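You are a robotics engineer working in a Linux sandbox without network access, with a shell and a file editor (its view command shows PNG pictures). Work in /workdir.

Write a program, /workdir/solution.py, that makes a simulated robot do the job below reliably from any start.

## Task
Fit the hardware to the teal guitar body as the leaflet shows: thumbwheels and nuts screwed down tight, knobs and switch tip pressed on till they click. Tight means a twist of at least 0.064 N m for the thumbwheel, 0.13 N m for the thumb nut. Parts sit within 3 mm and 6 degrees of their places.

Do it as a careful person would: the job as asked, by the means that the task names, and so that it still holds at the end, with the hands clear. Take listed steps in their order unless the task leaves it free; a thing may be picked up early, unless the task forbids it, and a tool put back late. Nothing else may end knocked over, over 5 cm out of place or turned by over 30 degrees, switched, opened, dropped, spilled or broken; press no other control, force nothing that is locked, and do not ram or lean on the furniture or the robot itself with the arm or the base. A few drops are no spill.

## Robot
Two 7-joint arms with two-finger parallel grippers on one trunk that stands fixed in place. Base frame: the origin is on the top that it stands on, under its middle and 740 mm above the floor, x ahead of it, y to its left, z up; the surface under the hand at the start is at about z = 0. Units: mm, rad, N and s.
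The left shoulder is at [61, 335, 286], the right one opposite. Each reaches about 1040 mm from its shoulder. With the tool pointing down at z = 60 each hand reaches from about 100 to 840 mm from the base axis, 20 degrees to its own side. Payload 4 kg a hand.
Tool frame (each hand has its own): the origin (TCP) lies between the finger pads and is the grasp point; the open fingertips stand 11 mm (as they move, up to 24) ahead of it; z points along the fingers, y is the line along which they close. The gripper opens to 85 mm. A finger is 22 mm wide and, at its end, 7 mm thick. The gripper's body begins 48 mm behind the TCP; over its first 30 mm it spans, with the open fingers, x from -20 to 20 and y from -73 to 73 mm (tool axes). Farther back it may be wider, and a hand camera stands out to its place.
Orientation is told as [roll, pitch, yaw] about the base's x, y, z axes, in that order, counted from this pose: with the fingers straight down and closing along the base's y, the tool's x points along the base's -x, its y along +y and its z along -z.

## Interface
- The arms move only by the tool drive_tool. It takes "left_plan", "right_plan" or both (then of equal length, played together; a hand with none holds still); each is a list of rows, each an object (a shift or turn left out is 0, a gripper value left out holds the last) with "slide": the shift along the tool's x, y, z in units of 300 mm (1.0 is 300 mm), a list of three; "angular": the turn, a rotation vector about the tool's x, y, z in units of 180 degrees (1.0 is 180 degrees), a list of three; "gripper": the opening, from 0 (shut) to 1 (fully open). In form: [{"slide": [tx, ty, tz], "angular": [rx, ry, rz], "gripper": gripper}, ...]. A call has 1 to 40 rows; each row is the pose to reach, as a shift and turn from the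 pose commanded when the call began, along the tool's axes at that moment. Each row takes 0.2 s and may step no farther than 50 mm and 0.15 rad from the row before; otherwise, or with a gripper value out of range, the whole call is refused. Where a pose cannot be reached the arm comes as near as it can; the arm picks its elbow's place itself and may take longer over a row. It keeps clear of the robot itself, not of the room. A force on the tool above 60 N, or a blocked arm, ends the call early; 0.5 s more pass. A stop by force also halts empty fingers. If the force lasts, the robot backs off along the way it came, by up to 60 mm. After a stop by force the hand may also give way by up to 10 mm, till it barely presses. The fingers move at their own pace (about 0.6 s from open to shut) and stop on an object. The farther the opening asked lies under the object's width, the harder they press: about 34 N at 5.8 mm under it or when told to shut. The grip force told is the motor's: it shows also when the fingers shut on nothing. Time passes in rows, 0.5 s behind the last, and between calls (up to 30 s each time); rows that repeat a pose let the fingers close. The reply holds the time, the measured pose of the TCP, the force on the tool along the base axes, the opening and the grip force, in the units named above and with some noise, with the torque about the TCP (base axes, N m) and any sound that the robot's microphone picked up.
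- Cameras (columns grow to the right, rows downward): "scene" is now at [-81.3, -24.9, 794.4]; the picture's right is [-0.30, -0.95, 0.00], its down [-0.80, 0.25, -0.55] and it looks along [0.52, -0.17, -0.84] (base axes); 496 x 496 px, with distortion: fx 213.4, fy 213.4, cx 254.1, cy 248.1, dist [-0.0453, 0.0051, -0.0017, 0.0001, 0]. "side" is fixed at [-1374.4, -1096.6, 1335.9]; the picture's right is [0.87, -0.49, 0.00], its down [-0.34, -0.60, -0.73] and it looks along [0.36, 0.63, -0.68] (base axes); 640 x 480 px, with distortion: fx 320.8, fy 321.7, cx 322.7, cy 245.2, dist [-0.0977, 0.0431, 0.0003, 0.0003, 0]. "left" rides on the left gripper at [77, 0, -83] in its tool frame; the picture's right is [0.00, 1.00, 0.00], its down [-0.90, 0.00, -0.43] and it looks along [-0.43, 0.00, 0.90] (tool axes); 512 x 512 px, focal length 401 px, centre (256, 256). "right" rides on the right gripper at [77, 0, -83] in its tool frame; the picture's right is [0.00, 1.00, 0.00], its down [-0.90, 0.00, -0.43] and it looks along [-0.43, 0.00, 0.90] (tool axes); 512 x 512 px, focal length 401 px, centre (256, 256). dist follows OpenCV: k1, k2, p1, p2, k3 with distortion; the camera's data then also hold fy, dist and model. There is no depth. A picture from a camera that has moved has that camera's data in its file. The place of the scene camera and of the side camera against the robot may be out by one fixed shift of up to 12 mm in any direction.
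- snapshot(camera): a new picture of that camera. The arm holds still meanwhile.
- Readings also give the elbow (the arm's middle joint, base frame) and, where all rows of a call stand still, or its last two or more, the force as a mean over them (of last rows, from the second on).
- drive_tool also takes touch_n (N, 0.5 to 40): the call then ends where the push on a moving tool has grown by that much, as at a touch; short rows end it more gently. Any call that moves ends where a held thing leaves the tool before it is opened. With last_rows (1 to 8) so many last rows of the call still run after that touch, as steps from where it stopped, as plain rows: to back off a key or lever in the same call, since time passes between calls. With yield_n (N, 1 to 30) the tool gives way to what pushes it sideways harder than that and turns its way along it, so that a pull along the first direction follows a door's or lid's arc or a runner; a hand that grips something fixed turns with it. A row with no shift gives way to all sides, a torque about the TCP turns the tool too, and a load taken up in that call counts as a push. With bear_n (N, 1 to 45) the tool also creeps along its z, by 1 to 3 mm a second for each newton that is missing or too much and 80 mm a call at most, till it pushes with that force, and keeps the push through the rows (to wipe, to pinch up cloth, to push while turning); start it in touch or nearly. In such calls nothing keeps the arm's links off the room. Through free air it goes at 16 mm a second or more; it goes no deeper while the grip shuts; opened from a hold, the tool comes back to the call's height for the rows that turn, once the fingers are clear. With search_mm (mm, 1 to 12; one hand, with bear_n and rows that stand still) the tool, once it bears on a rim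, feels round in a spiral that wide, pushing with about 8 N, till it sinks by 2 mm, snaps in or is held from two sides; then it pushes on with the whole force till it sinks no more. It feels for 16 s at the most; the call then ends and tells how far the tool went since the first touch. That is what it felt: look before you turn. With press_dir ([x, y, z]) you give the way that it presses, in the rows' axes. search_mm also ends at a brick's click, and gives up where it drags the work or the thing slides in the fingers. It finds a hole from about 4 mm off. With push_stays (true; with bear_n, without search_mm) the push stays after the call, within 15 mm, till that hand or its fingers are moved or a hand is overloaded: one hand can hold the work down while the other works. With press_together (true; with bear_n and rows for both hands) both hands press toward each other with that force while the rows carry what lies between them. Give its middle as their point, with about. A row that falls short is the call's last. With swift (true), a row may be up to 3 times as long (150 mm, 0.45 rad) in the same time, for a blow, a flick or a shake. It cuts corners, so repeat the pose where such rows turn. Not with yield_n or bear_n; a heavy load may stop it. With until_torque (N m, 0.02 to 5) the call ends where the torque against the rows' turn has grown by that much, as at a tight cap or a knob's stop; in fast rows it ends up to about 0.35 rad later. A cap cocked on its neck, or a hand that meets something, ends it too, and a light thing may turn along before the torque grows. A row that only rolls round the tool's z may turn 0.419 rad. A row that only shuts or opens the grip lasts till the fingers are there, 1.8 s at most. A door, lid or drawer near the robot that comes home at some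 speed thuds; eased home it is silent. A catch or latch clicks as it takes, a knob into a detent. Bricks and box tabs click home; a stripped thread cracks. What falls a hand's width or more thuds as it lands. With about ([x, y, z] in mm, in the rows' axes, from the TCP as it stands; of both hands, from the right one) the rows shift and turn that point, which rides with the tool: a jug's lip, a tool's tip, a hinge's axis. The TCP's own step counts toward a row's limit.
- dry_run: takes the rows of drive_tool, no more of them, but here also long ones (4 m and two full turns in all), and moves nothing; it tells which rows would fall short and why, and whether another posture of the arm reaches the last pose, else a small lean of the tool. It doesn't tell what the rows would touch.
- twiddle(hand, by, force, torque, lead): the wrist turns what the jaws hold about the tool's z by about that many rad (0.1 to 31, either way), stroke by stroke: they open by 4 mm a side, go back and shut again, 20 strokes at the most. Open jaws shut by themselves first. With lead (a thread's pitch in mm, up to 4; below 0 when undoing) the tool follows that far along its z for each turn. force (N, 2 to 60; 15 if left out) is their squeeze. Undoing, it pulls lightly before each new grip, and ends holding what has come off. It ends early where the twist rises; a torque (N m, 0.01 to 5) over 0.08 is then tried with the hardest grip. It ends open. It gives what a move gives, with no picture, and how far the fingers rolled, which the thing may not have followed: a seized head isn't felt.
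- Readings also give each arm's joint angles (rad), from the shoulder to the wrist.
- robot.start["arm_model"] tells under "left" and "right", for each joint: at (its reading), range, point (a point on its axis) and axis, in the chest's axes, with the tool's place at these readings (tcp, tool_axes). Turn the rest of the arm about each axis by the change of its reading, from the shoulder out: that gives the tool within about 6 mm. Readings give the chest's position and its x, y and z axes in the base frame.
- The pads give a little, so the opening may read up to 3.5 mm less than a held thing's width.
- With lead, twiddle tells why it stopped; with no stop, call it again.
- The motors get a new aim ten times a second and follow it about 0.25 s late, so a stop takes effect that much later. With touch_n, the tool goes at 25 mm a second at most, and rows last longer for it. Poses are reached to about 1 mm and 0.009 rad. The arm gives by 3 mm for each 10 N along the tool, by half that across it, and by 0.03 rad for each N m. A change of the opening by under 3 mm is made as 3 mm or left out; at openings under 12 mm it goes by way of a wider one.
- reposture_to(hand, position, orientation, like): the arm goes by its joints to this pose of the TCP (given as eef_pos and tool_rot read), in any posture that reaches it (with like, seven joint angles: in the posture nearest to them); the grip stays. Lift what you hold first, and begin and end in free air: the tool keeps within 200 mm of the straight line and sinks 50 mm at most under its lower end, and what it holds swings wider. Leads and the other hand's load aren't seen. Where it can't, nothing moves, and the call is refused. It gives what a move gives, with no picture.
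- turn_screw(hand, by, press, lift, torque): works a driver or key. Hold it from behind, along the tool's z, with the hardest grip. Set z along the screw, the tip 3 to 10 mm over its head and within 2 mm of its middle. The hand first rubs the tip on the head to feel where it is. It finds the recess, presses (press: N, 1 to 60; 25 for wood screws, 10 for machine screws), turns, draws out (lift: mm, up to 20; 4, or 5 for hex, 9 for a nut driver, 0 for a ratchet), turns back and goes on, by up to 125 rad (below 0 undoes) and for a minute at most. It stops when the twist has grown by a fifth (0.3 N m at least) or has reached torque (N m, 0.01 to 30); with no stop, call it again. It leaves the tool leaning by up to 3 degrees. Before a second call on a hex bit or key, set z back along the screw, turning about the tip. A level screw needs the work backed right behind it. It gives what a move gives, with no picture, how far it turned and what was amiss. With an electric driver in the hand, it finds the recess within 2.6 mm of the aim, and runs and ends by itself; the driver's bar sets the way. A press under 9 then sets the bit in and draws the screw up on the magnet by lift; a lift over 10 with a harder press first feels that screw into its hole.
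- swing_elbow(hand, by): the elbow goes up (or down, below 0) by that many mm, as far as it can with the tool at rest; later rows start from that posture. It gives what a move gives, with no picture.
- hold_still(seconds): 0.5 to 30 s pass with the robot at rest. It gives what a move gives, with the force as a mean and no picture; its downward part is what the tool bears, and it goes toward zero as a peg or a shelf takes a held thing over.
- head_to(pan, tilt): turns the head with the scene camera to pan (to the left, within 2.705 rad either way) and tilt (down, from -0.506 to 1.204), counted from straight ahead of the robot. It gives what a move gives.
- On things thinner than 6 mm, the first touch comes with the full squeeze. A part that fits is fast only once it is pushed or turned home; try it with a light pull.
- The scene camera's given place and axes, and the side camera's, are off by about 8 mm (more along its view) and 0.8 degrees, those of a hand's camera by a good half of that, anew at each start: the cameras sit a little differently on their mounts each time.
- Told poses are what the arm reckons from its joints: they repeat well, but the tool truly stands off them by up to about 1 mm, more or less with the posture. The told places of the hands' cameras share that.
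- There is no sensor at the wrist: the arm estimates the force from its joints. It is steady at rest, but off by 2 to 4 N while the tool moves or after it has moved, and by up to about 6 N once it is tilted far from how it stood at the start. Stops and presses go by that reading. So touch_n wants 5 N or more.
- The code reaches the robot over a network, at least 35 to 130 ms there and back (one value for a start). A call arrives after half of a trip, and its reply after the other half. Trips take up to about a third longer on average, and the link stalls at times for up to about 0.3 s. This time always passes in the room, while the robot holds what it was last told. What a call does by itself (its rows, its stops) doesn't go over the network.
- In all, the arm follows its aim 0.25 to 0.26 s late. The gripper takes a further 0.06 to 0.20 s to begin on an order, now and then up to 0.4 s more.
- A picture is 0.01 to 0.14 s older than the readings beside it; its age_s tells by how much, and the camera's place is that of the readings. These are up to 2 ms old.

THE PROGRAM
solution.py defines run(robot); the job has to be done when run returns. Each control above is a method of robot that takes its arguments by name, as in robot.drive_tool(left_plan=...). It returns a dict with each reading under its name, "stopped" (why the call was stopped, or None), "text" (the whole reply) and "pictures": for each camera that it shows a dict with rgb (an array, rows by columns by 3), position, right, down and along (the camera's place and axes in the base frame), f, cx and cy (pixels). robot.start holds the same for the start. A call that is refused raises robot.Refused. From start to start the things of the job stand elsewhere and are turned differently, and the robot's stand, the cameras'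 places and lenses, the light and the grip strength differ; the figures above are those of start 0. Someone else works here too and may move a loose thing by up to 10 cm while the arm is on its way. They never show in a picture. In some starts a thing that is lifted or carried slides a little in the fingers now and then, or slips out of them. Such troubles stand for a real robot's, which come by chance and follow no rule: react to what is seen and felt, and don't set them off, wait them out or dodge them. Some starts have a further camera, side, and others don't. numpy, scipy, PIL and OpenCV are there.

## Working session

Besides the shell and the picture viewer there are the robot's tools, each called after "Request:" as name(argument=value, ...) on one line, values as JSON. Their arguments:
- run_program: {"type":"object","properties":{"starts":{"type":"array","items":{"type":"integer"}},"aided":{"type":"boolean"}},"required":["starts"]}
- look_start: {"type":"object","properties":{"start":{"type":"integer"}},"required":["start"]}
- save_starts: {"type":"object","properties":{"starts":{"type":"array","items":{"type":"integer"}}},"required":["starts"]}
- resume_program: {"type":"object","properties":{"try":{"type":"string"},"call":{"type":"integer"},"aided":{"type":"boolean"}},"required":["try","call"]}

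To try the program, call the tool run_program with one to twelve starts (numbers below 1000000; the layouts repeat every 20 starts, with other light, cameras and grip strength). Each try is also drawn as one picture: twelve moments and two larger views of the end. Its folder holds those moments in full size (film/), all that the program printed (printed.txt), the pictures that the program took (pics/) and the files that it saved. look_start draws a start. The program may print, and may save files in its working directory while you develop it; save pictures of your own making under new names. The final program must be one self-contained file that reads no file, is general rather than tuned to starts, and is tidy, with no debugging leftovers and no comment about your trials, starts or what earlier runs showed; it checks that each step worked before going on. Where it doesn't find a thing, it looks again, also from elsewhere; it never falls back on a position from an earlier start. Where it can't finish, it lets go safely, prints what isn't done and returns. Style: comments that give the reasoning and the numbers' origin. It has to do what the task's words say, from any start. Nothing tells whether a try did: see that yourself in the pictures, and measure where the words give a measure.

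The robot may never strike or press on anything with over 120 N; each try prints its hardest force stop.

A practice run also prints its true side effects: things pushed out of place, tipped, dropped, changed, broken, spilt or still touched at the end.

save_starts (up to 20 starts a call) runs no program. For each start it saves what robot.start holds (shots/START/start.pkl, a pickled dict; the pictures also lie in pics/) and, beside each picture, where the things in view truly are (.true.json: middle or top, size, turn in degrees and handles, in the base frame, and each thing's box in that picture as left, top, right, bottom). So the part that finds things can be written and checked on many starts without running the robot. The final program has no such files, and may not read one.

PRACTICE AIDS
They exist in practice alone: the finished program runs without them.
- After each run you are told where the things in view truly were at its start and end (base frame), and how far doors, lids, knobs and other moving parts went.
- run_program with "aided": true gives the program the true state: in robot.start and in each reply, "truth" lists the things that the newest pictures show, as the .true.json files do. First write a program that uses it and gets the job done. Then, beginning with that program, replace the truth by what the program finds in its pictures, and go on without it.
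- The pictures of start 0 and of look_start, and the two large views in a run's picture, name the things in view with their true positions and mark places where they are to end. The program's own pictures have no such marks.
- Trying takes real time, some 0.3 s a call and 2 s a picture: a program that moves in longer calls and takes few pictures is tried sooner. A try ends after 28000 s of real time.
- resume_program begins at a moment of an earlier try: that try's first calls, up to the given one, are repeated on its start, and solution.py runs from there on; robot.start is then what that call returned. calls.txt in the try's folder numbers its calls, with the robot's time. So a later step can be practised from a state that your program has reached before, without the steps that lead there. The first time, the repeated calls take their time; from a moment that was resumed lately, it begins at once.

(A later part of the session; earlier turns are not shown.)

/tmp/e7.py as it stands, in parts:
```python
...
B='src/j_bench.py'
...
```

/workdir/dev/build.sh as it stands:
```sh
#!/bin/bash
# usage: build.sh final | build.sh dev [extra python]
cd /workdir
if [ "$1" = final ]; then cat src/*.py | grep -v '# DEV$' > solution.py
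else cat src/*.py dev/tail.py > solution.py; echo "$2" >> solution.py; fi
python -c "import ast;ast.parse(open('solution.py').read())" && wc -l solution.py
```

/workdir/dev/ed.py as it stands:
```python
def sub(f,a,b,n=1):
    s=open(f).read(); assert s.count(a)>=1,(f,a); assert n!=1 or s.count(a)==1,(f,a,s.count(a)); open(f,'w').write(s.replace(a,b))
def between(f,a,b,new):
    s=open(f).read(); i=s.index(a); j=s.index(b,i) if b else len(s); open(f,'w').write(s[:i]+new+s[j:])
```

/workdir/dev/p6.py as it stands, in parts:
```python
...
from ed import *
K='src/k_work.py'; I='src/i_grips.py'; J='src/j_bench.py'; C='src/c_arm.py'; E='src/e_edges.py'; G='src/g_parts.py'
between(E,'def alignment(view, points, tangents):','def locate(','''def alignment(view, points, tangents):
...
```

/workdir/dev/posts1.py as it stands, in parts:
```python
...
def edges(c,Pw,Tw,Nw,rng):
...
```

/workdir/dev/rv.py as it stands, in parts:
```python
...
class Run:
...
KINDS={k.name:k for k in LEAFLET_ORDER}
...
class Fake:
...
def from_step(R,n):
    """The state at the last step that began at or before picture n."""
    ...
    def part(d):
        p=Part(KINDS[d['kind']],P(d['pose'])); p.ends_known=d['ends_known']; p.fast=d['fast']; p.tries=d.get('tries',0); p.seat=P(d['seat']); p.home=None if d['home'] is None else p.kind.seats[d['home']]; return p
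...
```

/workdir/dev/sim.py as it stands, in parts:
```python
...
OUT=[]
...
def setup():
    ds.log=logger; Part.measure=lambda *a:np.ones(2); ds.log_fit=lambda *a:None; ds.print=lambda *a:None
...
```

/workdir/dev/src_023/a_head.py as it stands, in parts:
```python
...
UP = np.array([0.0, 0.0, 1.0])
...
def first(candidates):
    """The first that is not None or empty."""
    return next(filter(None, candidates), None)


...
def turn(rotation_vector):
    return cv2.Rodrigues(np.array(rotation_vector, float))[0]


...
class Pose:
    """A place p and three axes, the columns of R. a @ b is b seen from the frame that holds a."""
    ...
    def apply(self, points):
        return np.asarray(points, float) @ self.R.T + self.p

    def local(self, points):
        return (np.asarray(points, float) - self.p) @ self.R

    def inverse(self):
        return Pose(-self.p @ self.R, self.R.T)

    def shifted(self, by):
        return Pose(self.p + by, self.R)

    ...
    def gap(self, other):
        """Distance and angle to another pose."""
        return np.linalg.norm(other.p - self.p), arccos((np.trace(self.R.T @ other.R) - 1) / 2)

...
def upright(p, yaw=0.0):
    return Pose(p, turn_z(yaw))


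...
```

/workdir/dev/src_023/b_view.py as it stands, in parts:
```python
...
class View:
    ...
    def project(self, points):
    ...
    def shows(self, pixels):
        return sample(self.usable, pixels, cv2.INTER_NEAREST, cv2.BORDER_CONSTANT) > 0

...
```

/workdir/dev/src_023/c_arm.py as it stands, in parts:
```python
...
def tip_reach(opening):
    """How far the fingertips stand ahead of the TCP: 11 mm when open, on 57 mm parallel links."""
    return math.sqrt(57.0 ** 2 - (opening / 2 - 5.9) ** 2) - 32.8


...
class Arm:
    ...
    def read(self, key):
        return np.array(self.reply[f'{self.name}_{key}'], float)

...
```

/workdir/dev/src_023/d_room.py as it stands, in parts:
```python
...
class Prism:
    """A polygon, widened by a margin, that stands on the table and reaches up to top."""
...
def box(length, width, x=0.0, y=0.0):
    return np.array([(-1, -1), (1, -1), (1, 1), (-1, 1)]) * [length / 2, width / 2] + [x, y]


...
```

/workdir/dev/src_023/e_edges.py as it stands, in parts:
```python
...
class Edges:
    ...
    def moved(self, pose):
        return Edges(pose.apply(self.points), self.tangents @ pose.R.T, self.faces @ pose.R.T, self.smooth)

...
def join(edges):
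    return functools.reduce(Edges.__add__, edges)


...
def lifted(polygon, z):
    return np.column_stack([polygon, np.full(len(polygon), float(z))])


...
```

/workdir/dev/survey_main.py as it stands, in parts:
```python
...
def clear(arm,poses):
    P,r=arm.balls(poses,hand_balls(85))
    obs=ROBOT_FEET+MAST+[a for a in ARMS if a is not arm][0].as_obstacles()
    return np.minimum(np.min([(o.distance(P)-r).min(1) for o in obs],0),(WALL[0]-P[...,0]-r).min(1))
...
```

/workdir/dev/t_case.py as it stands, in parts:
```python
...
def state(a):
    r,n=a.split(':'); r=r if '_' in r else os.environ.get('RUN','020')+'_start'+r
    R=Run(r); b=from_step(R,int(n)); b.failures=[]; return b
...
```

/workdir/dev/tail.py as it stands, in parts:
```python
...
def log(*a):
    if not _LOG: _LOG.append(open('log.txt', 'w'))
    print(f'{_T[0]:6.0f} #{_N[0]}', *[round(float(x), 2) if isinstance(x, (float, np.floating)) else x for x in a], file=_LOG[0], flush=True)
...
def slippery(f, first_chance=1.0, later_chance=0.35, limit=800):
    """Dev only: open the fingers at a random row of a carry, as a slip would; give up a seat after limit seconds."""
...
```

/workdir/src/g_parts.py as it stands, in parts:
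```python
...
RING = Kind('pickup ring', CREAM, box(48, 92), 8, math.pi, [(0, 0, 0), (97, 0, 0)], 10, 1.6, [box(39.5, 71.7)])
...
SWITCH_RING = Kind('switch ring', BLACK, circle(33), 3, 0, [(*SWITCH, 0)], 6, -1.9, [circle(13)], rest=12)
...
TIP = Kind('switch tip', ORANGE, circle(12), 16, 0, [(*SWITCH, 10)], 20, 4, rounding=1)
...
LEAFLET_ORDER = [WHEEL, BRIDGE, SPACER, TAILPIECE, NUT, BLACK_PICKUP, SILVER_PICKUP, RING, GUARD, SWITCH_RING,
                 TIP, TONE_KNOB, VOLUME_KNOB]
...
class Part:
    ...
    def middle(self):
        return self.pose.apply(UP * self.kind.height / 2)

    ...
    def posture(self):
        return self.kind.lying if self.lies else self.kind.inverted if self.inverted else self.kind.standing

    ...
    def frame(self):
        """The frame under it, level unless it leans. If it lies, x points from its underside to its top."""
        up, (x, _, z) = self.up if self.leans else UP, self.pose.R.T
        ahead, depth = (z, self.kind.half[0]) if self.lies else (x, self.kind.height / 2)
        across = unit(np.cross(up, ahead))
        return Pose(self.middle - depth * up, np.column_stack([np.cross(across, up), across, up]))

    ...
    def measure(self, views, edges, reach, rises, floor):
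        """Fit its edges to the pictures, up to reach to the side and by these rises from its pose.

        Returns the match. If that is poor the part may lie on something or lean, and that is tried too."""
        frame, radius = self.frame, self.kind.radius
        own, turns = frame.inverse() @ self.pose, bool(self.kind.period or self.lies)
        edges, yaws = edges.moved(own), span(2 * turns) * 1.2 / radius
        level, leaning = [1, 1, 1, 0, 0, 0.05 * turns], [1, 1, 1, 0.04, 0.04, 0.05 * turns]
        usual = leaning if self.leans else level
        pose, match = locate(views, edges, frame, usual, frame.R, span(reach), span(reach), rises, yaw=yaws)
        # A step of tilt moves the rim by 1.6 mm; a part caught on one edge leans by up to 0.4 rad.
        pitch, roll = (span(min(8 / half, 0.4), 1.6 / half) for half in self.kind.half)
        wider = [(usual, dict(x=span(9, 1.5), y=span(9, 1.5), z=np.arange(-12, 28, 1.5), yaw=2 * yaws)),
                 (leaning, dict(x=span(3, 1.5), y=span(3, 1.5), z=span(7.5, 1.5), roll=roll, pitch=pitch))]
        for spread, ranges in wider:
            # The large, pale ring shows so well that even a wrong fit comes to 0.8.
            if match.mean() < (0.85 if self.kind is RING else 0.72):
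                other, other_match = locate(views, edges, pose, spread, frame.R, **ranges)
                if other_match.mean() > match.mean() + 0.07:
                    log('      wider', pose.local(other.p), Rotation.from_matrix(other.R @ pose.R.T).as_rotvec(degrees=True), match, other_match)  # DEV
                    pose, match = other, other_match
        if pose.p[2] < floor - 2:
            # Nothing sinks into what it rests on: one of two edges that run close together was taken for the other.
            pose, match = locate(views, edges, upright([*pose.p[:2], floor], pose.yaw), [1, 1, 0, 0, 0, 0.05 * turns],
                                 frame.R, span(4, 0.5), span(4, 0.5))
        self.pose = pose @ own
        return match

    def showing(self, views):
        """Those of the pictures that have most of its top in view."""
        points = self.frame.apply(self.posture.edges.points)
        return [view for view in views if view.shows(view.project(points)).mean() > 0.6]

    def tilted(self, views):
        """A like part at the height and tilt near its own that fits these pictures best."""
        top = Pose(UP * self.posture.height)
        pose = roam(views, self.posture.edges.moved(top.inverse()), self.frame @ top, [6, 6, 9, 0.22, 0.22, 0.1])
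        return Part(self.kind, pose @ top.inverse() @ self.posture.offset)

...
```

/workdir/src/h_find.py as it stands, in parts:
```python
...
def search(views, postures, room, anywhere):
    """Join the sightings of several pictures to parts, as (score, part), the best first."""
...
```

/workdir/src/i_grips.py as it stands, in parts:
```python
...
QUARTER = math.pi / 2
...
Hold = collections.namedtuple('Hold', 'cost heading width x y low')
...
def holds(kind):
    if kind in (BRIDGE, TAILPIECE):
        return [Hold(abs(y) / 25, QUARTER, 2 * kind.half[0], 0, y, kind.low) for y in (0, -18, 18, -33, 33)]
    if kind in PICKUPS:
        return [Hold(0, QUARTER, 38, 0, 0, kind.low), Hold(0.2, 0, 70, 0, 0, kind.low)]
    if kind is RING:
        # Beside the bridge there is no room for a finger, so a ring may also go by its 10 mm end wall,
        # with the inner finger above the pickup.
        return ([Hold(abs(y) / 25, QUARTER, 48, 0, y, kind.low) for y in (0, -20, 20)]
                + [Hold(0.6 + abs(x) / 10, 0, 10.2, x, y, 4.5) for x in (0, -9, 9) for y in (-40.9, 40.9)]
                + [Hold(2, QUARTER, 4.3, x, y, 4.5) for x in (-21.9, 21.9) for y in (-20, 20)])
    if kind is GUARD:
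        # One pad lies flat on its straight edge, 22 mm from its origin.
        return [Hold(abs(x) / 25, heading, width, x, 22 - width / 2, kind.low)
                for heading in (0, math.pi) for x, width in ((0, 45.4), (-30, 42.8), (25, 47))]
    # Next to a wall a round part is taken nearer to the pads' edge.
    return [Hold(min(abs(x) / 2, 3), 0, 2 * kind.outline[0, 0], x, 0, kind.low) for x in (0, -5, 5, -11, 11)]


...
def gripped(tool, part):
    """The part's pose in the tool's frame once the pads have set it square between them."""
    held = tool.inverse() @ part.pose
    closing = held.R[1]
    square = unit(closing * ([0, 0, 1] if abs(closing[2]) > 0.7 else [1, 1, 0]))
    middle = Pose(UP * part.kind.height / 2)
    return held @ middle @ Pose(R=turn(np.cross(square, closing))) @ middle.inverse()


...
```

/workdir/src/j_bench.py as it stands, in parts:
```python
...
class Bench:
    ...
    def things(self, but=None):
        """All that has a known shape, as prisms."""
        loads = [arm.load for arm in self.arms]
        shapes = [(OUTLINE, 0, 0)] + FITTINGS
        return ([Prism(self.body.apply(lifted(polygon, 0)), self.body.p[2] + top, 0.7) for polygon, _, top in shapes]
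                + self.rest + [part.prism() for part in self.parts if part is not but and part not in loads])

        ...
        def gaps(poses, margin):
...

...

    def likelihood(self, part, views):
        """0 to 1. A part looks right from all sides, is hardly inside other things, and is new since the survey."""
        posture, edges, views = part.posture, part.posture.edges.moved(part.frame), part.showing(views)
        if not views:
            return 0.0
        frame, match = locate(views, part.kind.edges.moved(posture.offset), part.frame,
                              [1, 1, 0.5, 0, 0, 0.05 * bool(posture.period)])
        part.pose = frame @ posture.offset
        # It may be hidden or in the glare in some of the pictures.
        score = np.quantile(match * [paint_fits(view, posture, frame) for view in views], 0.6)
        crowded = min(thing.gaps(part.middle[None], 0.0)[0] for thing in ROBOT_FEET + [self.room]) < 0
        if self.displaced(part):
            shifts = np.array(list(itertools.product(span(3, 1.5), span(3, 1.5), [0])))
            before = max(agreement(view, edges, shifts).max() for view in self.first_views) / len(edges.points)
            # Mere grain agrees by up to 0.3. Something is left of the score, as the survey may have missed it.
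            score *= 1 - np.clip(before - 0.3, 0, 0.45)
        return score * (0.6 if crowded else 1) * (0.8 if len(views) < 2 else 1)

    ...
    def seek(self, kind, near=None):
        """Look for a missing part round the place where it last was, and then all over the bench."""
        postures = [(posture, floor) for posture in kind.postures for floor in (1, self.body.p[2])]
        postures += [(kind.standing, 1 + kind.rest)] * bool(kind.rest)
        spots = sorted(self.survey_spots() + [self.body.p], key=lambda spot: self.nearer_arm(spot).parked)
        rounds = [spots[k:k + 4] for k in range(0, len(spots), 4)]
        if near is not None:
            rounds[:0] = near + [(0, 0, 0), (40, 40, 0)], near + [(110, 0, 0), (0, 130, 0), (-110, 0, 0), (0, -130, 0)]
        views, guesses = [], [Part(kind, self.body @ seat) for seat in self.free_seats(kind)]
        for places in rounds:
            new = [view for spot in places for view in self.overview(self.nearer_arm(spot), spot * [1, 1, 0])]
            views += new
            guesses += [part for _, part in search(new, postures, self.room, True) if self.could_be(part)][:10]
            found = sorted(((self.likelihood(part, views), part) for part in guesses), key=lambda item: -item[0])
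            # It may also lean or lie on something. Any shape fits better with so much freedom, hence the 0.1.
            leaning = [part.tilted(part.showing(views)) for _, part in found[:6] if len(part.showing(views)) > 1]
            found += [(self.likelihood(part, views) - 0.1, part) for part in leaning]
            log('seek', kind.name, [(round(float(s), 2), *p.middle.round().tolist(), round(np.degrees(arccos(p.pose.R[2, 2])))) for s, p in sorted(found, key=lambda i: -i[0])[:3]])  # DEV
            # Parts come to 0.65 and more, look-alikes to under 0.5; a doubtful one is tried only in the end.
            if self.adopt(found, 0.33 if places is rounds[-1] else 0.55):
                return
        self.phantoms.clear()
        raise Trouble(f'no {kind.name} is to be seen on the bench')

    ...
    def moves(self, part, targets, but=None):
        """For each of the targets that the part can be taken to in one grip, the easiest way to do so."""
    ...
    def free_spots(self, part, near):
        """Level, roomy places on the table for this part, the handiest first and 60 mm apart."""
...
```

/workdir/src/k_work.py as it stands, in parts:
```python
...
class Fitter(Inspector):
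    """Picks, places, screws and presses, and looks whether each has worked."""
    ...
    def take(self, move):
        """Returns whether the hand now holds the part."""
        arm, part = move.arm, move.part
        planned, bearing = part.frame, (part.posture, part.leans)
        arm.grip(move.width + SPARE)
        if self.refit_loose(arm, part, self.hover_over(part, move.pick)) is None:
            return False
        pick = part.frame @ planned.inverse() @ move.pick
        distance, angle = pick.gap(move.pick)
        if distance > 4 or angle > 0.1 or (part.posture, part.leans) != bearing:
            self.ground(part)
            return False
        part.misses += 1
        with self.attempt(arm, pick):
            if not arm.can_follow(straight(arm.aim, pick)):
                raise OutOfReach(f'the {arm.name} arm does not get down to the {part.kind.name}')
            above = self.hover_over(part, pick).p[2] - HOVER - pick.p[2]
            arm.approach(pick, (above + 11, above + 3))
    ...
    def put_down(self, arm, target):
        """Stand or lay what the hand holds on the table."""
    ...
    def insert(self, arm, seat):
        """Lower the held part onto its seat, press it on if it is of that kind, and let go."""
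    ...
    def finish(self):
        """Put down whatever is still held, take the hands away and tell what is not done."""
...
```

View /workdir/dev/v/m.png

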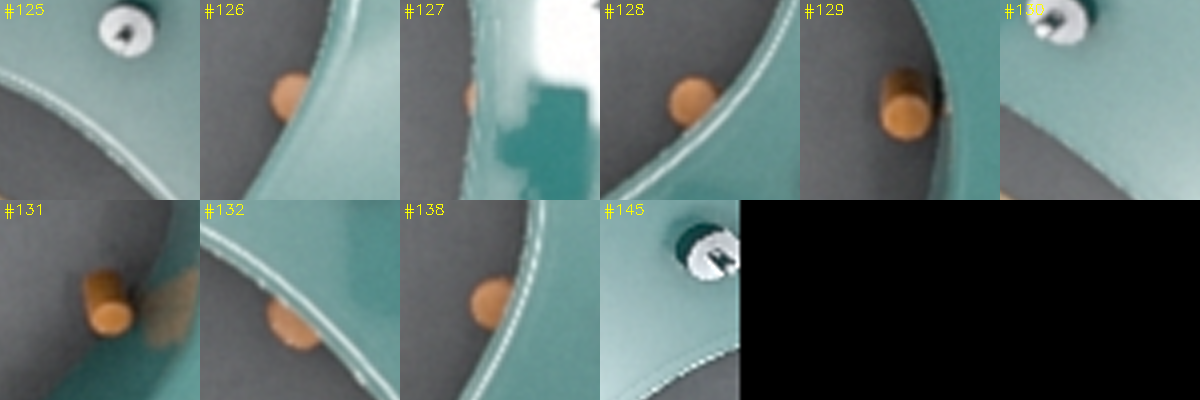

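```bash
cd /workdir; python - <<'EOF'
import sys; sys.path.insert(0,'dev')
from ed import *
sub('src/g_parts.py','''        level, leaning = [1, 1, 1, 0, 0, 0.05 * turns], [1, 1, 1, 0.04, 0.04, 0.05 * turns]
''','''        # A ring may lie with one end on the mat's edge, and shows clearly enough to tell.
        level, leaning = [1, 1, 1, 0.02 * (self.kind is RING), 0, 0.05 * turns], [1, 1, 1, 0.04, 0.04, 0.05 * turns]
''')
between('src/g_parts.py','    def showing(self, views):','    def tilted(self','')
sub('src/j_bench.py','''    def likelihood(self, part, views):''','''    def showing(self, part, views):
        """Those of the pictures that have most of a part's top in view, and not behind the body."""
        points, body = part.frame.apply(part.posture.edges.points), self.things()[0]
        depths = body.top - points[:, 2:]

        def share(view):
            rays = view.camera.p - points
            hidden = (body.gaps((points + rays * depths / rays[:, 2:]) * [1, 1, 0], 0.1) < 0) & (depths[:, 0] > 5)
            return (view.shows(view.project(points)) & ~hidden).mean()

        return [view for view in views if share(view) > 0.7]

    def likelihood(self, part, views):''')
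sub('src/j_bench.py','''part.posture.edges.moved(part.frame), part.showing(views)''','''part.posture.edges.moved(part.frame), self.showing(part, views)''')
sub('src/j_bench.py','''            leaning = [part.tilted(part.showing(views)) for _, part in found[:6] if len(part.showing(views)) > 1]
''','''            seen = [(part, self.showing(part, views)) for _, part in found[:6]]
            leaning = [part.tilted(pictures) for part, pictures in seen if len(pictures) > 1]
''')
sub('src/k_work.py','''        distance, angle = pick.gap(move.pick)
        if distance > 4 or angle > 0.1''','''        # A slight tilt is not in the frame, but tells at the end of a long part.
        pick = pick.shifted(UP * ((part.middle - pick.p) @ (part.up - part.frame.R[:, 2])))
        distance, angle = pick.gap(move.pick)
        if distance > 4 or angle > 0.1''')
sub('src/i_grips.py','''    middle = Pose(UP * part.kind.height / 2)
    return held @ middle @ Pose(R=turn(np.cross(square, closing))) @ middle.inverse()''','''    pivot = Pose((0, held.local(UP * tip_reach(0))[1] * bool(part.kind.period), part.kind.height / 2))
    return held @ pivot @ Pose(R=turn(np.cross(square, closing))) @ pivot.inverse()''')
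sub('src/i_grips.py','''Hold(0.6 + abs(x) / 10, 0, 10.2''','''Hold(1.2 + abs(x) / 10, 0, 10.2''')
sub('src/i_grips.py','''Hold(2, QUARTER, 4.3''','''Hold(2.6, QUARTER, 4.3''')
EOF
grep -n "showing" src/*.py dev/*.py | cut -c1-150; grep -n "def tip_reach" -A6 src/c_arm.py; grep -n "def local" -A3 src/a_head.py
cat > dev/t_r3.py <<'EOF'
import sys; sys.path.insert(0,'/workdir/dev')
from sim import *
import re
def one(a):
    """Replay the first rounds of each logged seek after a drop and compare with the truth."""
    name=a; R=Run(name); lines=open(R.d+'/log.txt').read().split('\n'); out=[]
    for i,l in enumerate(lines):
        m=re.match(r' *\d+ #(\d+) === DROP (.*) row',l)
        if not m: continue
        n,kind=int(m.group(1)),KINDS[m.group(2)]
        j=next((j for j in range(i,len(lines)) if ' truth ' in lines[j]),None)
        if j is None: continue
        seeks=[int(re.match(r' *\d+ #(\d+)',x).group(1)) for x in lines[i:j] if ' seek ' in x]
        old=[x for x in lines[i:j] if ' found ' in x]
        if not seeks or not old: continue
        at=np.array([float(x) for x in re.search(r'\[(.*?)\]',old[0]).group(1).split()])
        b=from_step(R,seeks[-1]); setup(); OUT.clear()
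        if b.things()[0].gaps(at[None]*[1,1,0],0.1)[0]>45 or at[2]>45: continue
        for arm in b.arms: arm.load=None
        b.parts=[p for p in b.parts if not (p.kind is kind and math.dist(p.middle,at)<6)]; b.phantoms=[]
        it=iter([R[k] for k in range(n+1,seeks[-1]+1)]); b.overview=lambda arm,spot:[v for v in [next(it,None)] if v]
        try: b.seek(kind,at)
        except Trouble as e: OUT.append(str(e))
        out.append('%s #%d old: %d rounds %s | new: %d rounds %s'%(name,n,len(seeks),old[0][11:],sum(o.startswith('seek') for o in OUT),OUT[-1]))
    return out
from multiprocessing import Pool
for o in Pool(2,maxtasksperchild=1).imap(one,sys.argv[1:]): print('\n'.join(o),flush=True)
EOF
time python dev/t_r3.py $(ls runs | grep ^023_)
```

```text
src/j_bench.py:342:    def showing(self, part, views):
src/j_bench.py:356:        posture, edges, views = part.posture, part.posture.edges.moved(part.frame), self.showing(part, views)
src/j_bench.py:404:            seen = [(part, self.showing(part, views)) for _, part in found[:6]]
dev/p6.py:37:sub(G,'''    def shows_hole(self, view, z):''','''    def showing(self, views):
dev/p6.py:51:''','''        posture, edges, views = part.posture, part.posture.edges.moved(part.frame), part.showing(views)
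dev/p6.py:63:            leaning = [part.tilted(part.showing(views)) for _, part in found[:6] if len(part.showing(views)) > 1]
dev/t_rim2.py:5:views=part.showing([R[n] for n in range(125,147)])
12:def tip_reach(opening):
13-    """How far the fingertips stand ahead of the TCP: 11 mm when open, on 57 mm parallel links."""
14-    return math.sqrt(57.0 ** 2 - (opening / 2 - 5.9) ** 2) - 32.8
15-
16-
17-def hand_balls(width, spare=0.0):
18-    """The hand as balls (x, y, z, radius) in the tool frame, for all openings from width to width + spare.
76:    def local(self, points):
77-        return (np.asarray(points, float) - self.p) @ self.R
78-
79-    def inverse(self):
023_start80 #75 old: 1 rounds found pickguard [ 386.5  -298.93   23.66] -1.75   0.61 | new: 6 rounds found pickguard [ 390.17 -309.06    1.62] -1.79   0.45
023_start80 #84 old: 1 rounds found pickguard [ 418.65 -389.41    3.5 ] 1.68   0.95 | new: 1 rounds found pickguard [ 418.65 -389.41    3.5 ] 1.68   0.95
023_start81 #81 old: 1 rounds found pickup ring [ 314.82 -293.62   27.5 ] -1.63  inverted 0.61 | new: 1 rounds found pickup ring [ 314.82 -293.62   27.5 ] -1.63  inverted 0.61
023_start82 #43 old: 1 rounds found bridge pickup [ 368.45 -226.05   13.  ] 1.12   0.81 | new: 1 rounds found bridge pickup [ 368.45151444 -226.04527641   13.        ] 1.12   0.81
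023_start82 #53 old: 1 rounds found neck pickup [ 274.54 -287.57   13.  ] 0.46   0.82 | new: 1 rounds found neck pickup [ 274.53955089 -287.57186233   13.        ] 0.46   0.82
023_start82 #71 old: 2 rounds found pickup ring [ 237.02 -210.57    6.  ] 1.17   0.84 | new: 2 rounds found pickup ring [ 237.02002448 -210.56816699    6.        ] 1.17   0.84
023_start82 #79 old: 1 rounds found pickup ring [ 229.16 -204.21    6.  ] 1.18   0.61 | new: 1 rounds found pickup ring [ 229.16120287 -204.20652169    6.        ] 1.18   0.61
023_start84 #55 old: 1 rounds found neck pickup [ 401.14 -393.9    13.  ] 1.03   0.86 | new: 1 rounds found neck pickup [ 401.14245744 -393.90228417   13.        ] 1.03   0.86
023_start84 #59 old: 1 rounds found neck pickup [ 401.66 -395.53   13.  ] 0.97   0.88 | new: 1 rounds found neck pickup [ 401.65762638 -395.52998816   13.        ] 0.97   0.88
023_start85 #80 old: 1 rounds found pickup ring [ 298.41 -216.05    6.  ] 1.57   0.78 | new: 1 rounds found pickup ring [ 298.4060811  -216.05202386    6.        ] 1.57   0.78
023_start87 #215 old: 1 rounds  found switch ring [ 403.76 -610.84    3.5 ] 0.0   0.64 | new: 1 rounds found switch ring [ 403.7607718  -610.83980617    3.5       ] 0.0   0.64

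023_start91 #67 old: 1 rounds found bridge [442.85 159.86   6.5 ] 0.77   0.89 | new: 1 rounds found bridge [442.85226295 159.86063176   6.5       ] 0.77   0.89
023_start91 #94 old: 3 rounds  found spacer [195.45  78.13   6.  ] -0.0   0.58 | new: 2 rounds found spacer [195.30786137  77.81376797   6.        ] -0.0   0.64
023_start94 #35 old: 1 rounds found bridge pickup [ 229.81 -452.14   13.  ] 2.56   0.77 | new: 1 rounds found bridge pickup [ 229.81144861 -452.14092195   13.        ] 2.56   0.77
023_start94 #152 old: 1 rounds  found switch ring [ 376.8  -485.83    3.5 ] -0.0   0.72 | new: 1 rounds found switch ring [ 376.79999549 -485.82919098    3.5       ] -0.0   0.72
023_start97 #89 old: 1 rounds found pickup ring [ 379.76 -186.03    6.  ] 0.56   0.96 | new: 1 rounds found pickup ring [ 379.76060148 -186.03081434    6.        ] 0.56   0.96
023_start97 #123 old: 1 rounds  found switch ring [ 411.21 -128.17    3.5 ] -0.0   0.59 | new: 1 rounds found switch ring [ 411.20639721 -128.16702543    3.5       ] -0.0   0.59
023_start98 #151 old: 1 rounds  found pickup ring [ 209.64 -357.52    6.  ] 1.74   0.9 | new: 1 rounds found pickup ring [ 209.64418432 -357.52389422    6.        ] 1.74   0.9
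023_start98 #169 old: 1 rounds  found pickguard [ 489.46 -348.9    15.5 ] -2.12   0.94 | new: 1 rounds found pickguard [ 489.4578895  -348.90250932   15.5       ] -2.12   0.94
023_start98 #184 old: 1 rounds  found switch ring [ 418.12 -337.4     3.5 ] 0.0   0.59 | new: 1 rounds found switch ring [ 418.11579032 -337.39560465    3.5       ] 0.0   0.59
023_start99 #53 old: 1 rounds found neck pickup [ 296.81 -176.56   13.  ] 0.59   0.78 | new: 1 rounds found neck pickup [ 296.81356802 -176.55695785   13.        ] 0.59   0.78
real	6m22.658s
user	12m2.989s
sys	0m9.349s
```

```bash
cd /workdir; python - <<'EOF'
import sys; sys.path.insert(0,'dev')
from ed import *
sub('src/g_parts.py','''    def tilted(self''','''    def showing(self, views):
        """Those of the pictures that have most of its top in view."""
        points = self.frame.apply(self.posture.edges.points)
        return [view for view in views if view.shows(view.project(points)).mean() > 0.6]

    def tilted(self''')
between('src/j_bench.py','    def showing(self, part, views):','    def likelihood(','''    def behind_body(self, part, view):
        """Whether the body hides over a quarter of the part's top in this picture."""
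        points, body = part.frame.apply(part.posture.edges.points), self.things()[0]
        depths, rays = body.top - points[:, 2:], view.camera.p - points
        covered = body.gaps((points + rays * depths / rays[:, 2:]) * [1, 1, 0], 0.1) < 0
        return np.mean(covered & (depths[:, 0] > 5)) > 0.25

''')
sub('src/j_bench.py','''part.posture.edges.moved(part.frame), self.showing(part, views)
''','''part.posture.edges.moved(part.frame), part.showing(views)
        views = [view for view in views if not self.behind_body(part, view)] or views
''')
sub('src/j_bench.py','''            seen = [(part, self.showing(part, views)) for _, part in found[:6]]
            leaning = [part.tilted(pictures) for part, pictures in seen if len(pictures) > 1]
''','''            leaning = [part.tilted(part.showing(views)) for _, part in found[:6] if len(part.showing(views)) > 1]
''')
sub('src/k_work.py','''        pick = pick.shifted(UP * ((part.middle - pick.p) @ (part.up - part.frame.R[:, 2])))
''','''        out = pick.apply(UP * tip_reach(move.width)) - part.middle
        pick = pick.shifted(UP * (out @ (part.frame.R[:, 2] - part.up)))
''')
sub('dev/t_r3.py',"if b.things()[0].gaps(at[None]*[1,1,0],0.1)[0]>45 or at[2]>45: continue","if b.things()[0].gaps(at[None]*[1,1,0],0.1)[0]>29 or at[2]>45: continue")
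sub('dev/t_r3.py',"        b=from_step(R,seeks[-1]); setup(); OUT.clear()\n","        if B.things()[0].gaps(at[None]*[1,1,0],0.1)[0]>29 or at[2]>45: continue\n        b=from_step(R,seeks[-1]); setup(); OUT.clear()\n")
sub('dev/t_r3.py',"name=a; R=Run(name);","name=a; R=Run(name); B=Fitter(Fake); B.body=Pose(*R.state['body']);")
EOF
cat > dev/t_r4.py <<'EOF'
import sys; sys.path.insert(0,'/workdir/dev')
from sim import *
R=Run('023_start91'); b=from_step(R,123); setup()
for arm in b.arms: arm.load=None
b.parts=[p for p in b.parts if not (p.kind is TIP)]; b.phantoms=[]
it=iter([R[n] for n in range(125,147)]); b.overview=lambda arm,spot:[v for v in [next(it,None)] if v]
b.seek(TIP,np.array([300.,-150,0])); print('\n'.join(OUT))
EOF
python dev/t_r4.py; time python dev/t_r3.py 023_start80 023_start81 023_start82 023_start85 023_start91 023_start97
```

```text
seek switch tip [(0.0, 435.0, -189.0, 64.0, 0), (-0.1, 434.0, -190.0, 44.0, 0)]
seek switch tip [(0.69, 234.0, -106.0, 9.0, 0), (0.44, 235.0, -110.0, 7.0, 90), (0.36, 237.0, -104.0, 15.0, 31)]
found switch tip [ 233.7  -105.86   10.  ] 0.0   0.69
023_start80 #75 old: 1 rounds found pickguard [ 386.5  -298.93   23.66] -1.75   0.61 | new: 1 rounds found pickguard [ 386.5  -298.93   23.66] -1.75   0.61
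023_start81 #81 old: 1 rounds found pickup ring [ 314.82 -293.62   27.5 ] -1.63  inverted 0.61 | new: 1 rounds found pickup ring [ 314.82 -293.62   27.5 ] -1.63  inverted 0.61


023_start91 #67 old: 1 rounds found bridge [442.85 159.86   6.5 ] 0.77   0.89 | new: 1 rounds found bridge [442.85226295 159.86063176   6.5       ] 0.77   0.89
023_start91 #94 old: 3 rounds  found spacer [195.45  78.13   6.  ] -0.0   0.58 | new: 2 rounds found spacer [195.30786137  77.81376797   6.        ] -0.0   0.64

real	0m34.347s
user	0m42.247s
sys	0m2.490s
```

```bash
cd /workdir; cat >> dev/tail.py <<'EOF'

def on_its_rim(f):
    kind = SWITCH_RING
    try:
        part = first(p for p in f.parts if p.kind is kind)
        spots = f.free_spots(part, part.middle)[:6]
        for _ in range(3):
            move = first(m for m in f.moves(part, [upright(s, y) @ kind.lying.offset for s in spots for y in np.arange(8) * math.pi / 4]) if m.cost < 6)
            if f.take(move): break
        f.put_down(move.arm, move.target)
        log('=== DROP switch ring on its rim at', part.middle)
        f.parts.remove(part); f.seek(kind, part.middle)
    except Exception: log('RIM FAILED', traceback.format_exc()); f.finish()

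def fourths(f):
    key = slippery(f, 1.0, 0.5, 700)
    pick = np.random.default_rng(key + 1).random()
    log('pick', pick)
    things = f.things
    f.things = lambda but=None: things(but) + [Prism(f.body.apply(lifted(box(14, 88, -41), 0)), f.body.p[2] + 19, 0.7)]
    def kinds():
        if pick < 0.6:
            yield from LEAFLET_ORDER[5:9]
            on_its_rim(f)
            yield SWITCH_RING
        else:
            on_its_rim(f)
            yield from LEAFLET_ORDER[9:]
    return kinds()
EOF
time python dev/sim.py 3 18 8 12 | cut -c1-400; dev/build.sh dev "CUT=2500
only=fourths"; awk 'length>120' src/*.py | grep -v "# DEV$"
```

```text
L3 cpu 20 rows 2960
    switch tip: l4.3/-0.45 r2.6/1.08 r1.6 (9s)
L18 cpu 40 rows 2753
    pickguard: r3.2/-0.15 (7s)
    switch tip: r4.6 r3.5/0.84 r1.4 (14s)
L8 cpu 28 rows 2581
    spacer: l2.7/-0.45 (1s)
    switch tip: r4.6 r3.5/0.96 r1.4 (17s)
L12 cpu 77 rows 2938
    pickup ring: r2.8/-0.3 (0s)
    pickguard: r4.2 l3.2 (54s)
    switch tip: r3.7/0.84 r1.6/-0.15 (7s)
2873 solution.py
real	2m10.738s
user	3m6.138s
sys	0m2.417s
```

Request:
run_program(starts=[200,201,203,204,206,208,210,212,213,215,216,218], aided=true)

```text
start 200: the program ran to its end; ended at 1286 s after 1007 calls; force stops 0; side effects: none; picture: runs/024_start200/film.png
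truly, at the start (base frame, mm): tailpiece spacer middle [461.0, 319.0, 6.0], turned -39.0 degrees; guitar bridge middle [140.0, 172.0, 7.0], turned 22.0 degrees; tailpiece middle [505.0, 156.0, 8.0], turned -102.0 degrees; neck pickup middle [247.0, -450.0, 13.0], turned 56.0 degrees; pickup ring middle [276.0, -547.0, 6.0], turned -90.0 degrees; bridge pickup middle [363.0, -374.0, 13.0], turned -17.0 degrees; pickup ring middle [425.0, -483.0, 6.0], turned 90.0 degrees; pickguard middle [540.0, -418.0, 14.0], turned -88.0 degrees; switch ring middle [543.0, -519.0, 14.0], turned -88.0 degrees; thumbwheel middle [352.0, 159.0, 6.0], turned -35.0 degrees; thumbwheel middle [357.0, 286.0, 6.0], turned 158.0 degrees; thumb nut middle [252.0, 211.0, 8.0], turned -153.0 degrees; thumb nut middle [402.0, 160.0, 8.0], turned -138.0 degrees; volume knob middle [236.0, 141.0, 10.0], turned 156.0 degrees; volume knob middle [561.0, 224.0, 8.0], turned 147.0 degrees; tone knob middle [67.0, 224.0, 8.0], turned 11.0 degrees
truly, at the end (base frame, mm): guitar bridge middle [140.0, 172.0, 7.0], turned 22.0 degrees; tailpiece middle [505.0, 156.0, 8.0], turned -102.0 degrees; neck pickup middle [350.0, -186.0, 45.0], turned 90.0 degrees; pickup ring middle [350.0, -186.0, 50.0], turned -90.0 degrees; bridge pickup middle [348.0, -88.0, 45.0], turned 90.0 degrees; pickup ring middle [348.0, -88.0, 50.0], turned -90.0 degrees; pickguard middle [276.0, -169.0, 54.0], turned -90.0 degrees; switch ring middle [433.0, -240.0, 48.0], turned 128.0 degrees; thumb nut middle [252.0, 211.0, 8.0], turned -153.0 degrees; volume knob middle [236.0, 141.0, 10.0], turned 156.0 degrees; volume knob middle [561.0, 224.0, 8.0], turned 147.0 degrees; tone knob middle [67.0, 224.0, 8.0], turned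 11.0 degrees; tone knob middle [435.0, 221.0, 10.0], turned 92.0 degrees; valve cage middle [301.0, 650.0, 114.0], turned -90.0 degrees; valve amplifier middle [340.0, 650.0, 60.0], turned -90.0 degrees; cage nut middle [301.0, 526.0, 66.0], turned -90.0 degrees
Trying again: the right arm was stopped on its way: dropped.
Trying again: the right arm was stopped on its way: dropped.
Trying again: the left arm was stopped on its way: dropped.
Trying again: the right arm was stopped on its way: dropped.
Trying again: the right arm was stopped on its way: dropped.
Trying again: the right arm was stopped on its way: dropped.
Trying again: the right arm was stopped on its way: dropped.
The switch ring is not at [ 468. -517.]; looking for it.
Trying again: the right arm was stopped on its way: dropped.
Trying again: the right arm was stopped on its way: dropped.
Not done: thumbwheel, thumbwheel, bridge, spacer, spacer, tailpiece, thumb nut, thumb nut, switch tip, tone knob, tone knob, volume knob, volume knob.

start 201: the program ran to its end; ended at 2420 s after 1771 calls; force stops 0; side effects: none; picture: runs/024_start201/film.png
truly, at the start (base frame, mm): tailpiece spacer middle [337.0, 274.0, 6.0], turned -114.0 degrees; guitar bridge middle [440.0, 170.0, 9.0], turned -109.0 degrees; tailpiece middle [203.0, 175.0, 8.0], turned 172.0 degrees; neck pickup middle [271.0, -475.0, 13.0], turned -104.0 degrees; pickup ring middle [291.0, -402.0, 6.0], turned -90.0 degrees; bridge pickup middle [92.0, -441.0, 11.0], turned -162.0 degrees; pickup ring middle [573.0, -462.0, 4.0], turned 19.0 degrees; pickguard middle [416.0, -463.0, 16.0], turned -99.0 degrees; switch ring middle [399.0, -562.0, 16.0], turned -99.0 degrees; thumbwheel middle [325.0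, 233.0, 6.0], turned -139.0 degrees; thumbwheel middle [349.0, 329.0, 6.0], turned 127.0 degrees; thumb nut middle [587.0, 180.0, 6.0], turned -2.0 degrees; thumb nut middle [522.0, 266.0, 7.0], turned 39.0 degrees; volume knob middle [354.0, 149.0, 10.0], turned -90.0 degrees; volume knob middle [260.0, 329.0, 10.0], turned -27.0 degrees; tone knob middle [269.0, 277.0, 10.0], turned 88.0 degrees
truly, at the end (base frame, mm): tailpiece spacer middle [289.0, 145.0, 6.0], turned 96.0 degrees; tailpiece spacer middle [337.0, 274.0, 6.0], turned -114.0 degrees; guitar bridge middle [440.0, 170.0, 9.0], turned -109.0 degrees; tailpiece middle [203.0, 175.0, 8.0], turned 172.0 degrees; neck pickup middle [271.0, -475.0, 13.0], turned -104.0 degrees; pickup ring middle [291.0, -402.0, 6.0], turned -90.0 degrees; bridge pickup middle [92.0, -441.0, 11.0], turned -162.0 degrees; pickup ring middle [573.0, -462.0, 4.0], turned 19.0 degrees; pickguard middle [416.0, -463.0, 16.0], turned -99.0 degrees; switch ring middle [479.0, -574.0, 15.0], turned 136.0 degrees; thumbwheel middle [325.0, 233.0, 6.0], turned -139.0 degrees; thumbwheel middle [349.0, 329.0, 6.0], turned 127.0 degrees; thumb nut middle [522.0, 266.0, 7.0], turned 39.0 degrees; volume knob middle [251.0, -75.0, 56.0], turned -87.0 degrees; volume knob middle [233.0, -25.0, 56.0], turned -62.0 degrees; tone knob middle [243.0, 25.0, 56.0], turned 149.0 degrees
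The switch ring is not at [207. 217.]; looking for it.
The switch ring is not at [388. 472.]; looking for it.
Trying again: no hand had room to take a switch ring.
The switch ring is not at [199. 140.]; looking for it.
Trying again: no hand had room to take a switch ring.
The switch ring is not at [375. 434.]; looking for it.
Trying again: no switch ring is to be seen on the bench.
gave up too long: switch ring
Not done: thumbwheel, thumbwheel, bridge, spacer, spacer, tailpiece, thumb nut, thumb nut, bridge pickup, neck pickup, pickup ring, pickup ring, pickguard, switch ring, switch tip, tone knob, tone knob, volume knob, volume knob.
Trying again: the right arm was stopped on its way: dropped.
Trying again: the left arm was stopped on its way: dropped.
Trying again: the right arm was stopped on its way: dropped.
Trying again: the right arm was stopped on its way: dropped.
The tone knob is not at [415. 258.]; looking for it.
Trying again: the left arm was stopped on its way: dropped.
Trying again: the left arm was stopped on its way: dropped.
Trying again: the right arm was stopped on its way: dropped.
Trying again: the right arm was stopped on its way: dropped.
Trying again: the right arm was stopped on its way: dropped.
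Not done: thumbwheel, thumbwheel, bridge, spacer, spacer, tailpiece, thumb nut, thumb nut, bridge pickup, neck pickup, pickup ring, pickup ring, pickguard, switch ring.

start 203: the program ran to its end; ended at 2129 s after 1595 calls; force stops 0; side effects: none; picture: runs/024_start203/film.png
truly, at the start (base frame, mm): tailpiece spacer middle [484.0, 308.0, 6.0], turned 163.0 degrees; guitar bridge middle [264.0, 296.0, 9.0], turned -117.0 degrees; tailpiece middle [365.0, 261.0, 8.0], turned -41.0 degrees; neck pickup middle [409.0, -336.0, 13.0], turned 89.0 degrees; pickup ring middle [317.0, -252.0, 6.0], turned -71.0 degrees; bridge pickup middle [135.0, -242.0, 11.0], turned 70.0 degrees; pickup ring middle [207.0, -363.0, 6.0], turned -33.0 degrees; pickguard middle [486.0, -312.0, 16.0], turned -87.0 degrees; switch ring middle [492.0, -413.0, 16.0], turned -87.0 degrees; thumbwheel middle [408.0, 428.0, 6.0], turned -55.0 degrees; thumbwheel middle [481.0, 253.0, 6.0], turned 11.0 degrees; thumb nut middle [584.0, 337.0, 6.0], turned 16.0 degrees; thumb nut middle [239.0, 368.0, 8.0], turned 2.0 degrees; volume knob middle [526.0, 331.0, 9.0], turned -153.0 degrees; volume knob middle [110.0, 200.0, 8.0], turned 134.0 degrees; tone knob middle [162.0, 244.0, 8.0], turned -90.0 degrees
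truly, at the end (base frame, mm): tailpiece spacer middle [484.0, 308.0, 6.0], turned 163.0 degrees; guitar bridge middle [264.0, 296.0, 9.0], turned -117.0 degrees; tailpiece middle [365.0, 261.0, 8.0], turned -41.0 degrees; neck pickup middle [348.0, -84.0, 45.0], turned 90.0 degrees; pickup ring middle [349.0, 12.0, 50.0], turned -90.0 degrees; bridge pickup middle [349.0, 13.0, 45.0], turned 90.0 degrees; pickup ring middle [348.0, -84.0, 50.0], turned 89.0 degrees; pickguard middle [275.0, -69.0, 54.0], turned -90.0 degrees; switch ring middle [574.0, -417.0, 15.0], turned 45.0 degrees; thumbwheel middle [481.0, 253.0, 6.0], turned 11.0 degrees; thumb nut middle [239.0, 368.0, 8.0], turned 2.0 degrees; volume knob middle [526.0, 331.0, 9.0], turned -153.0 degrees; volume knob middle [110.0, 200.0, 8.0], turned 134.0 degrees; tone knob middle [162.0, 244.0, 8.0], turned -90.0 degrees; tone knob middle [173.0, 317.0, 9.0], turned -128.0 degrees; valve cage middle [301.0, 750.0, 114.0], turned -90.0 degrees
Trying again: the left arm was stopped on its way: dropped.
Trying again: the right arm was stopped on its way: dropped.
Trying again: the right arm was stopped on its way: dropped.
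Trying again: the right arm was stopped on its way: dropped.
Trying again: the left arm was stopped on its way: dropped.
Trying again: the left arm was stopped on its way: dropped.
Trying again: the left arm was stopped on its way: dropped.
Trying again: the right arm was stopped on its way: dropped.
Not done: thumbwheel, thumbwheel, bridge, spacer, spacer, tailpiece, thumb nut, thumb nut, switch ring, switch tip, tone knob, tone knob, volume knob, volume knob.
Trying again: no switch ring is to be seen on the bench.
Trying again: no switch ring is to be seen on the bench.
Trying again: no switch ring is to be seen on the bench.
The switch ring is not at [ 488. -415.]; looking for it.
Trying again: no switch ring is to be seen on the bench.
Trying again: no switch ring is to be seen on the bench.
gave up too long: switch ring
Not done: thumbwheel, thumbwheel, bridge, spacer, spacer, tailpiece, thumb nut, thumb nut, switch ring, switch tip, tone knob, tone knob, volume knob, volume knob.
Not done: thumbwheel, thumbwheel, bridge, spacer, spacer, tailpiece, thumb nut, thumb nut, switch ring, switch tip, tone knob, tone knob, volume knob, volume knob.

start 204: the program ran to its end; ended at 2170 s after 1627 calls; force stops 0; side effects: none; picture: runs/024_start204/film.png
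truly, at the start (base frame, mm): tailpiece spacer middle [249.0, 303.0, 6.0], turned -6.0 degrees; tailpiece spacer middle [174.0, 184.0, 4.0], turned -124.0 degrees; guitar bridge middle [392.0, 194.0, 9.0], turned 16.0 degrees; tailpiece middle [486.0, 157.0, 8.0], turned -110.0 degrees; neck pickup middle [401.0, -399.0, 13.0], turned -123.0 degrees; pickup ring middle [630.0, -420.0, 4.0], turned 160.0 degrees; bridge pickup middle [106.0, -440.0, 11.0], turned 126.0 degrees; pickup ring middle [250.0, -410.0, 6.0], turned 116.0 degrees; pickguard middle [492.0, -400.0, 16.0], turned -90.0 degrees; switch ring middle [492.0, -501.0, 16.0], turned -90.0 degrees; thumbwheel middle [163.0, 140.0, 4.0], turned -162.0 degrees; thumbwheel middle [152.0, -47.0, 4.0], turned -78.0 degrees; thumb nut middle [290.0, 260.0, 8.0], turned 80.0 degrees; thumb nut middle [567.0, 180.0, 6.0], turned 87.0 degrees; volume knob middle [541.0, 288.0, 8.0], turned 21.0 degrees; volume knob middle [445.0, 243.0, 10.0], turned 49.0 degrees
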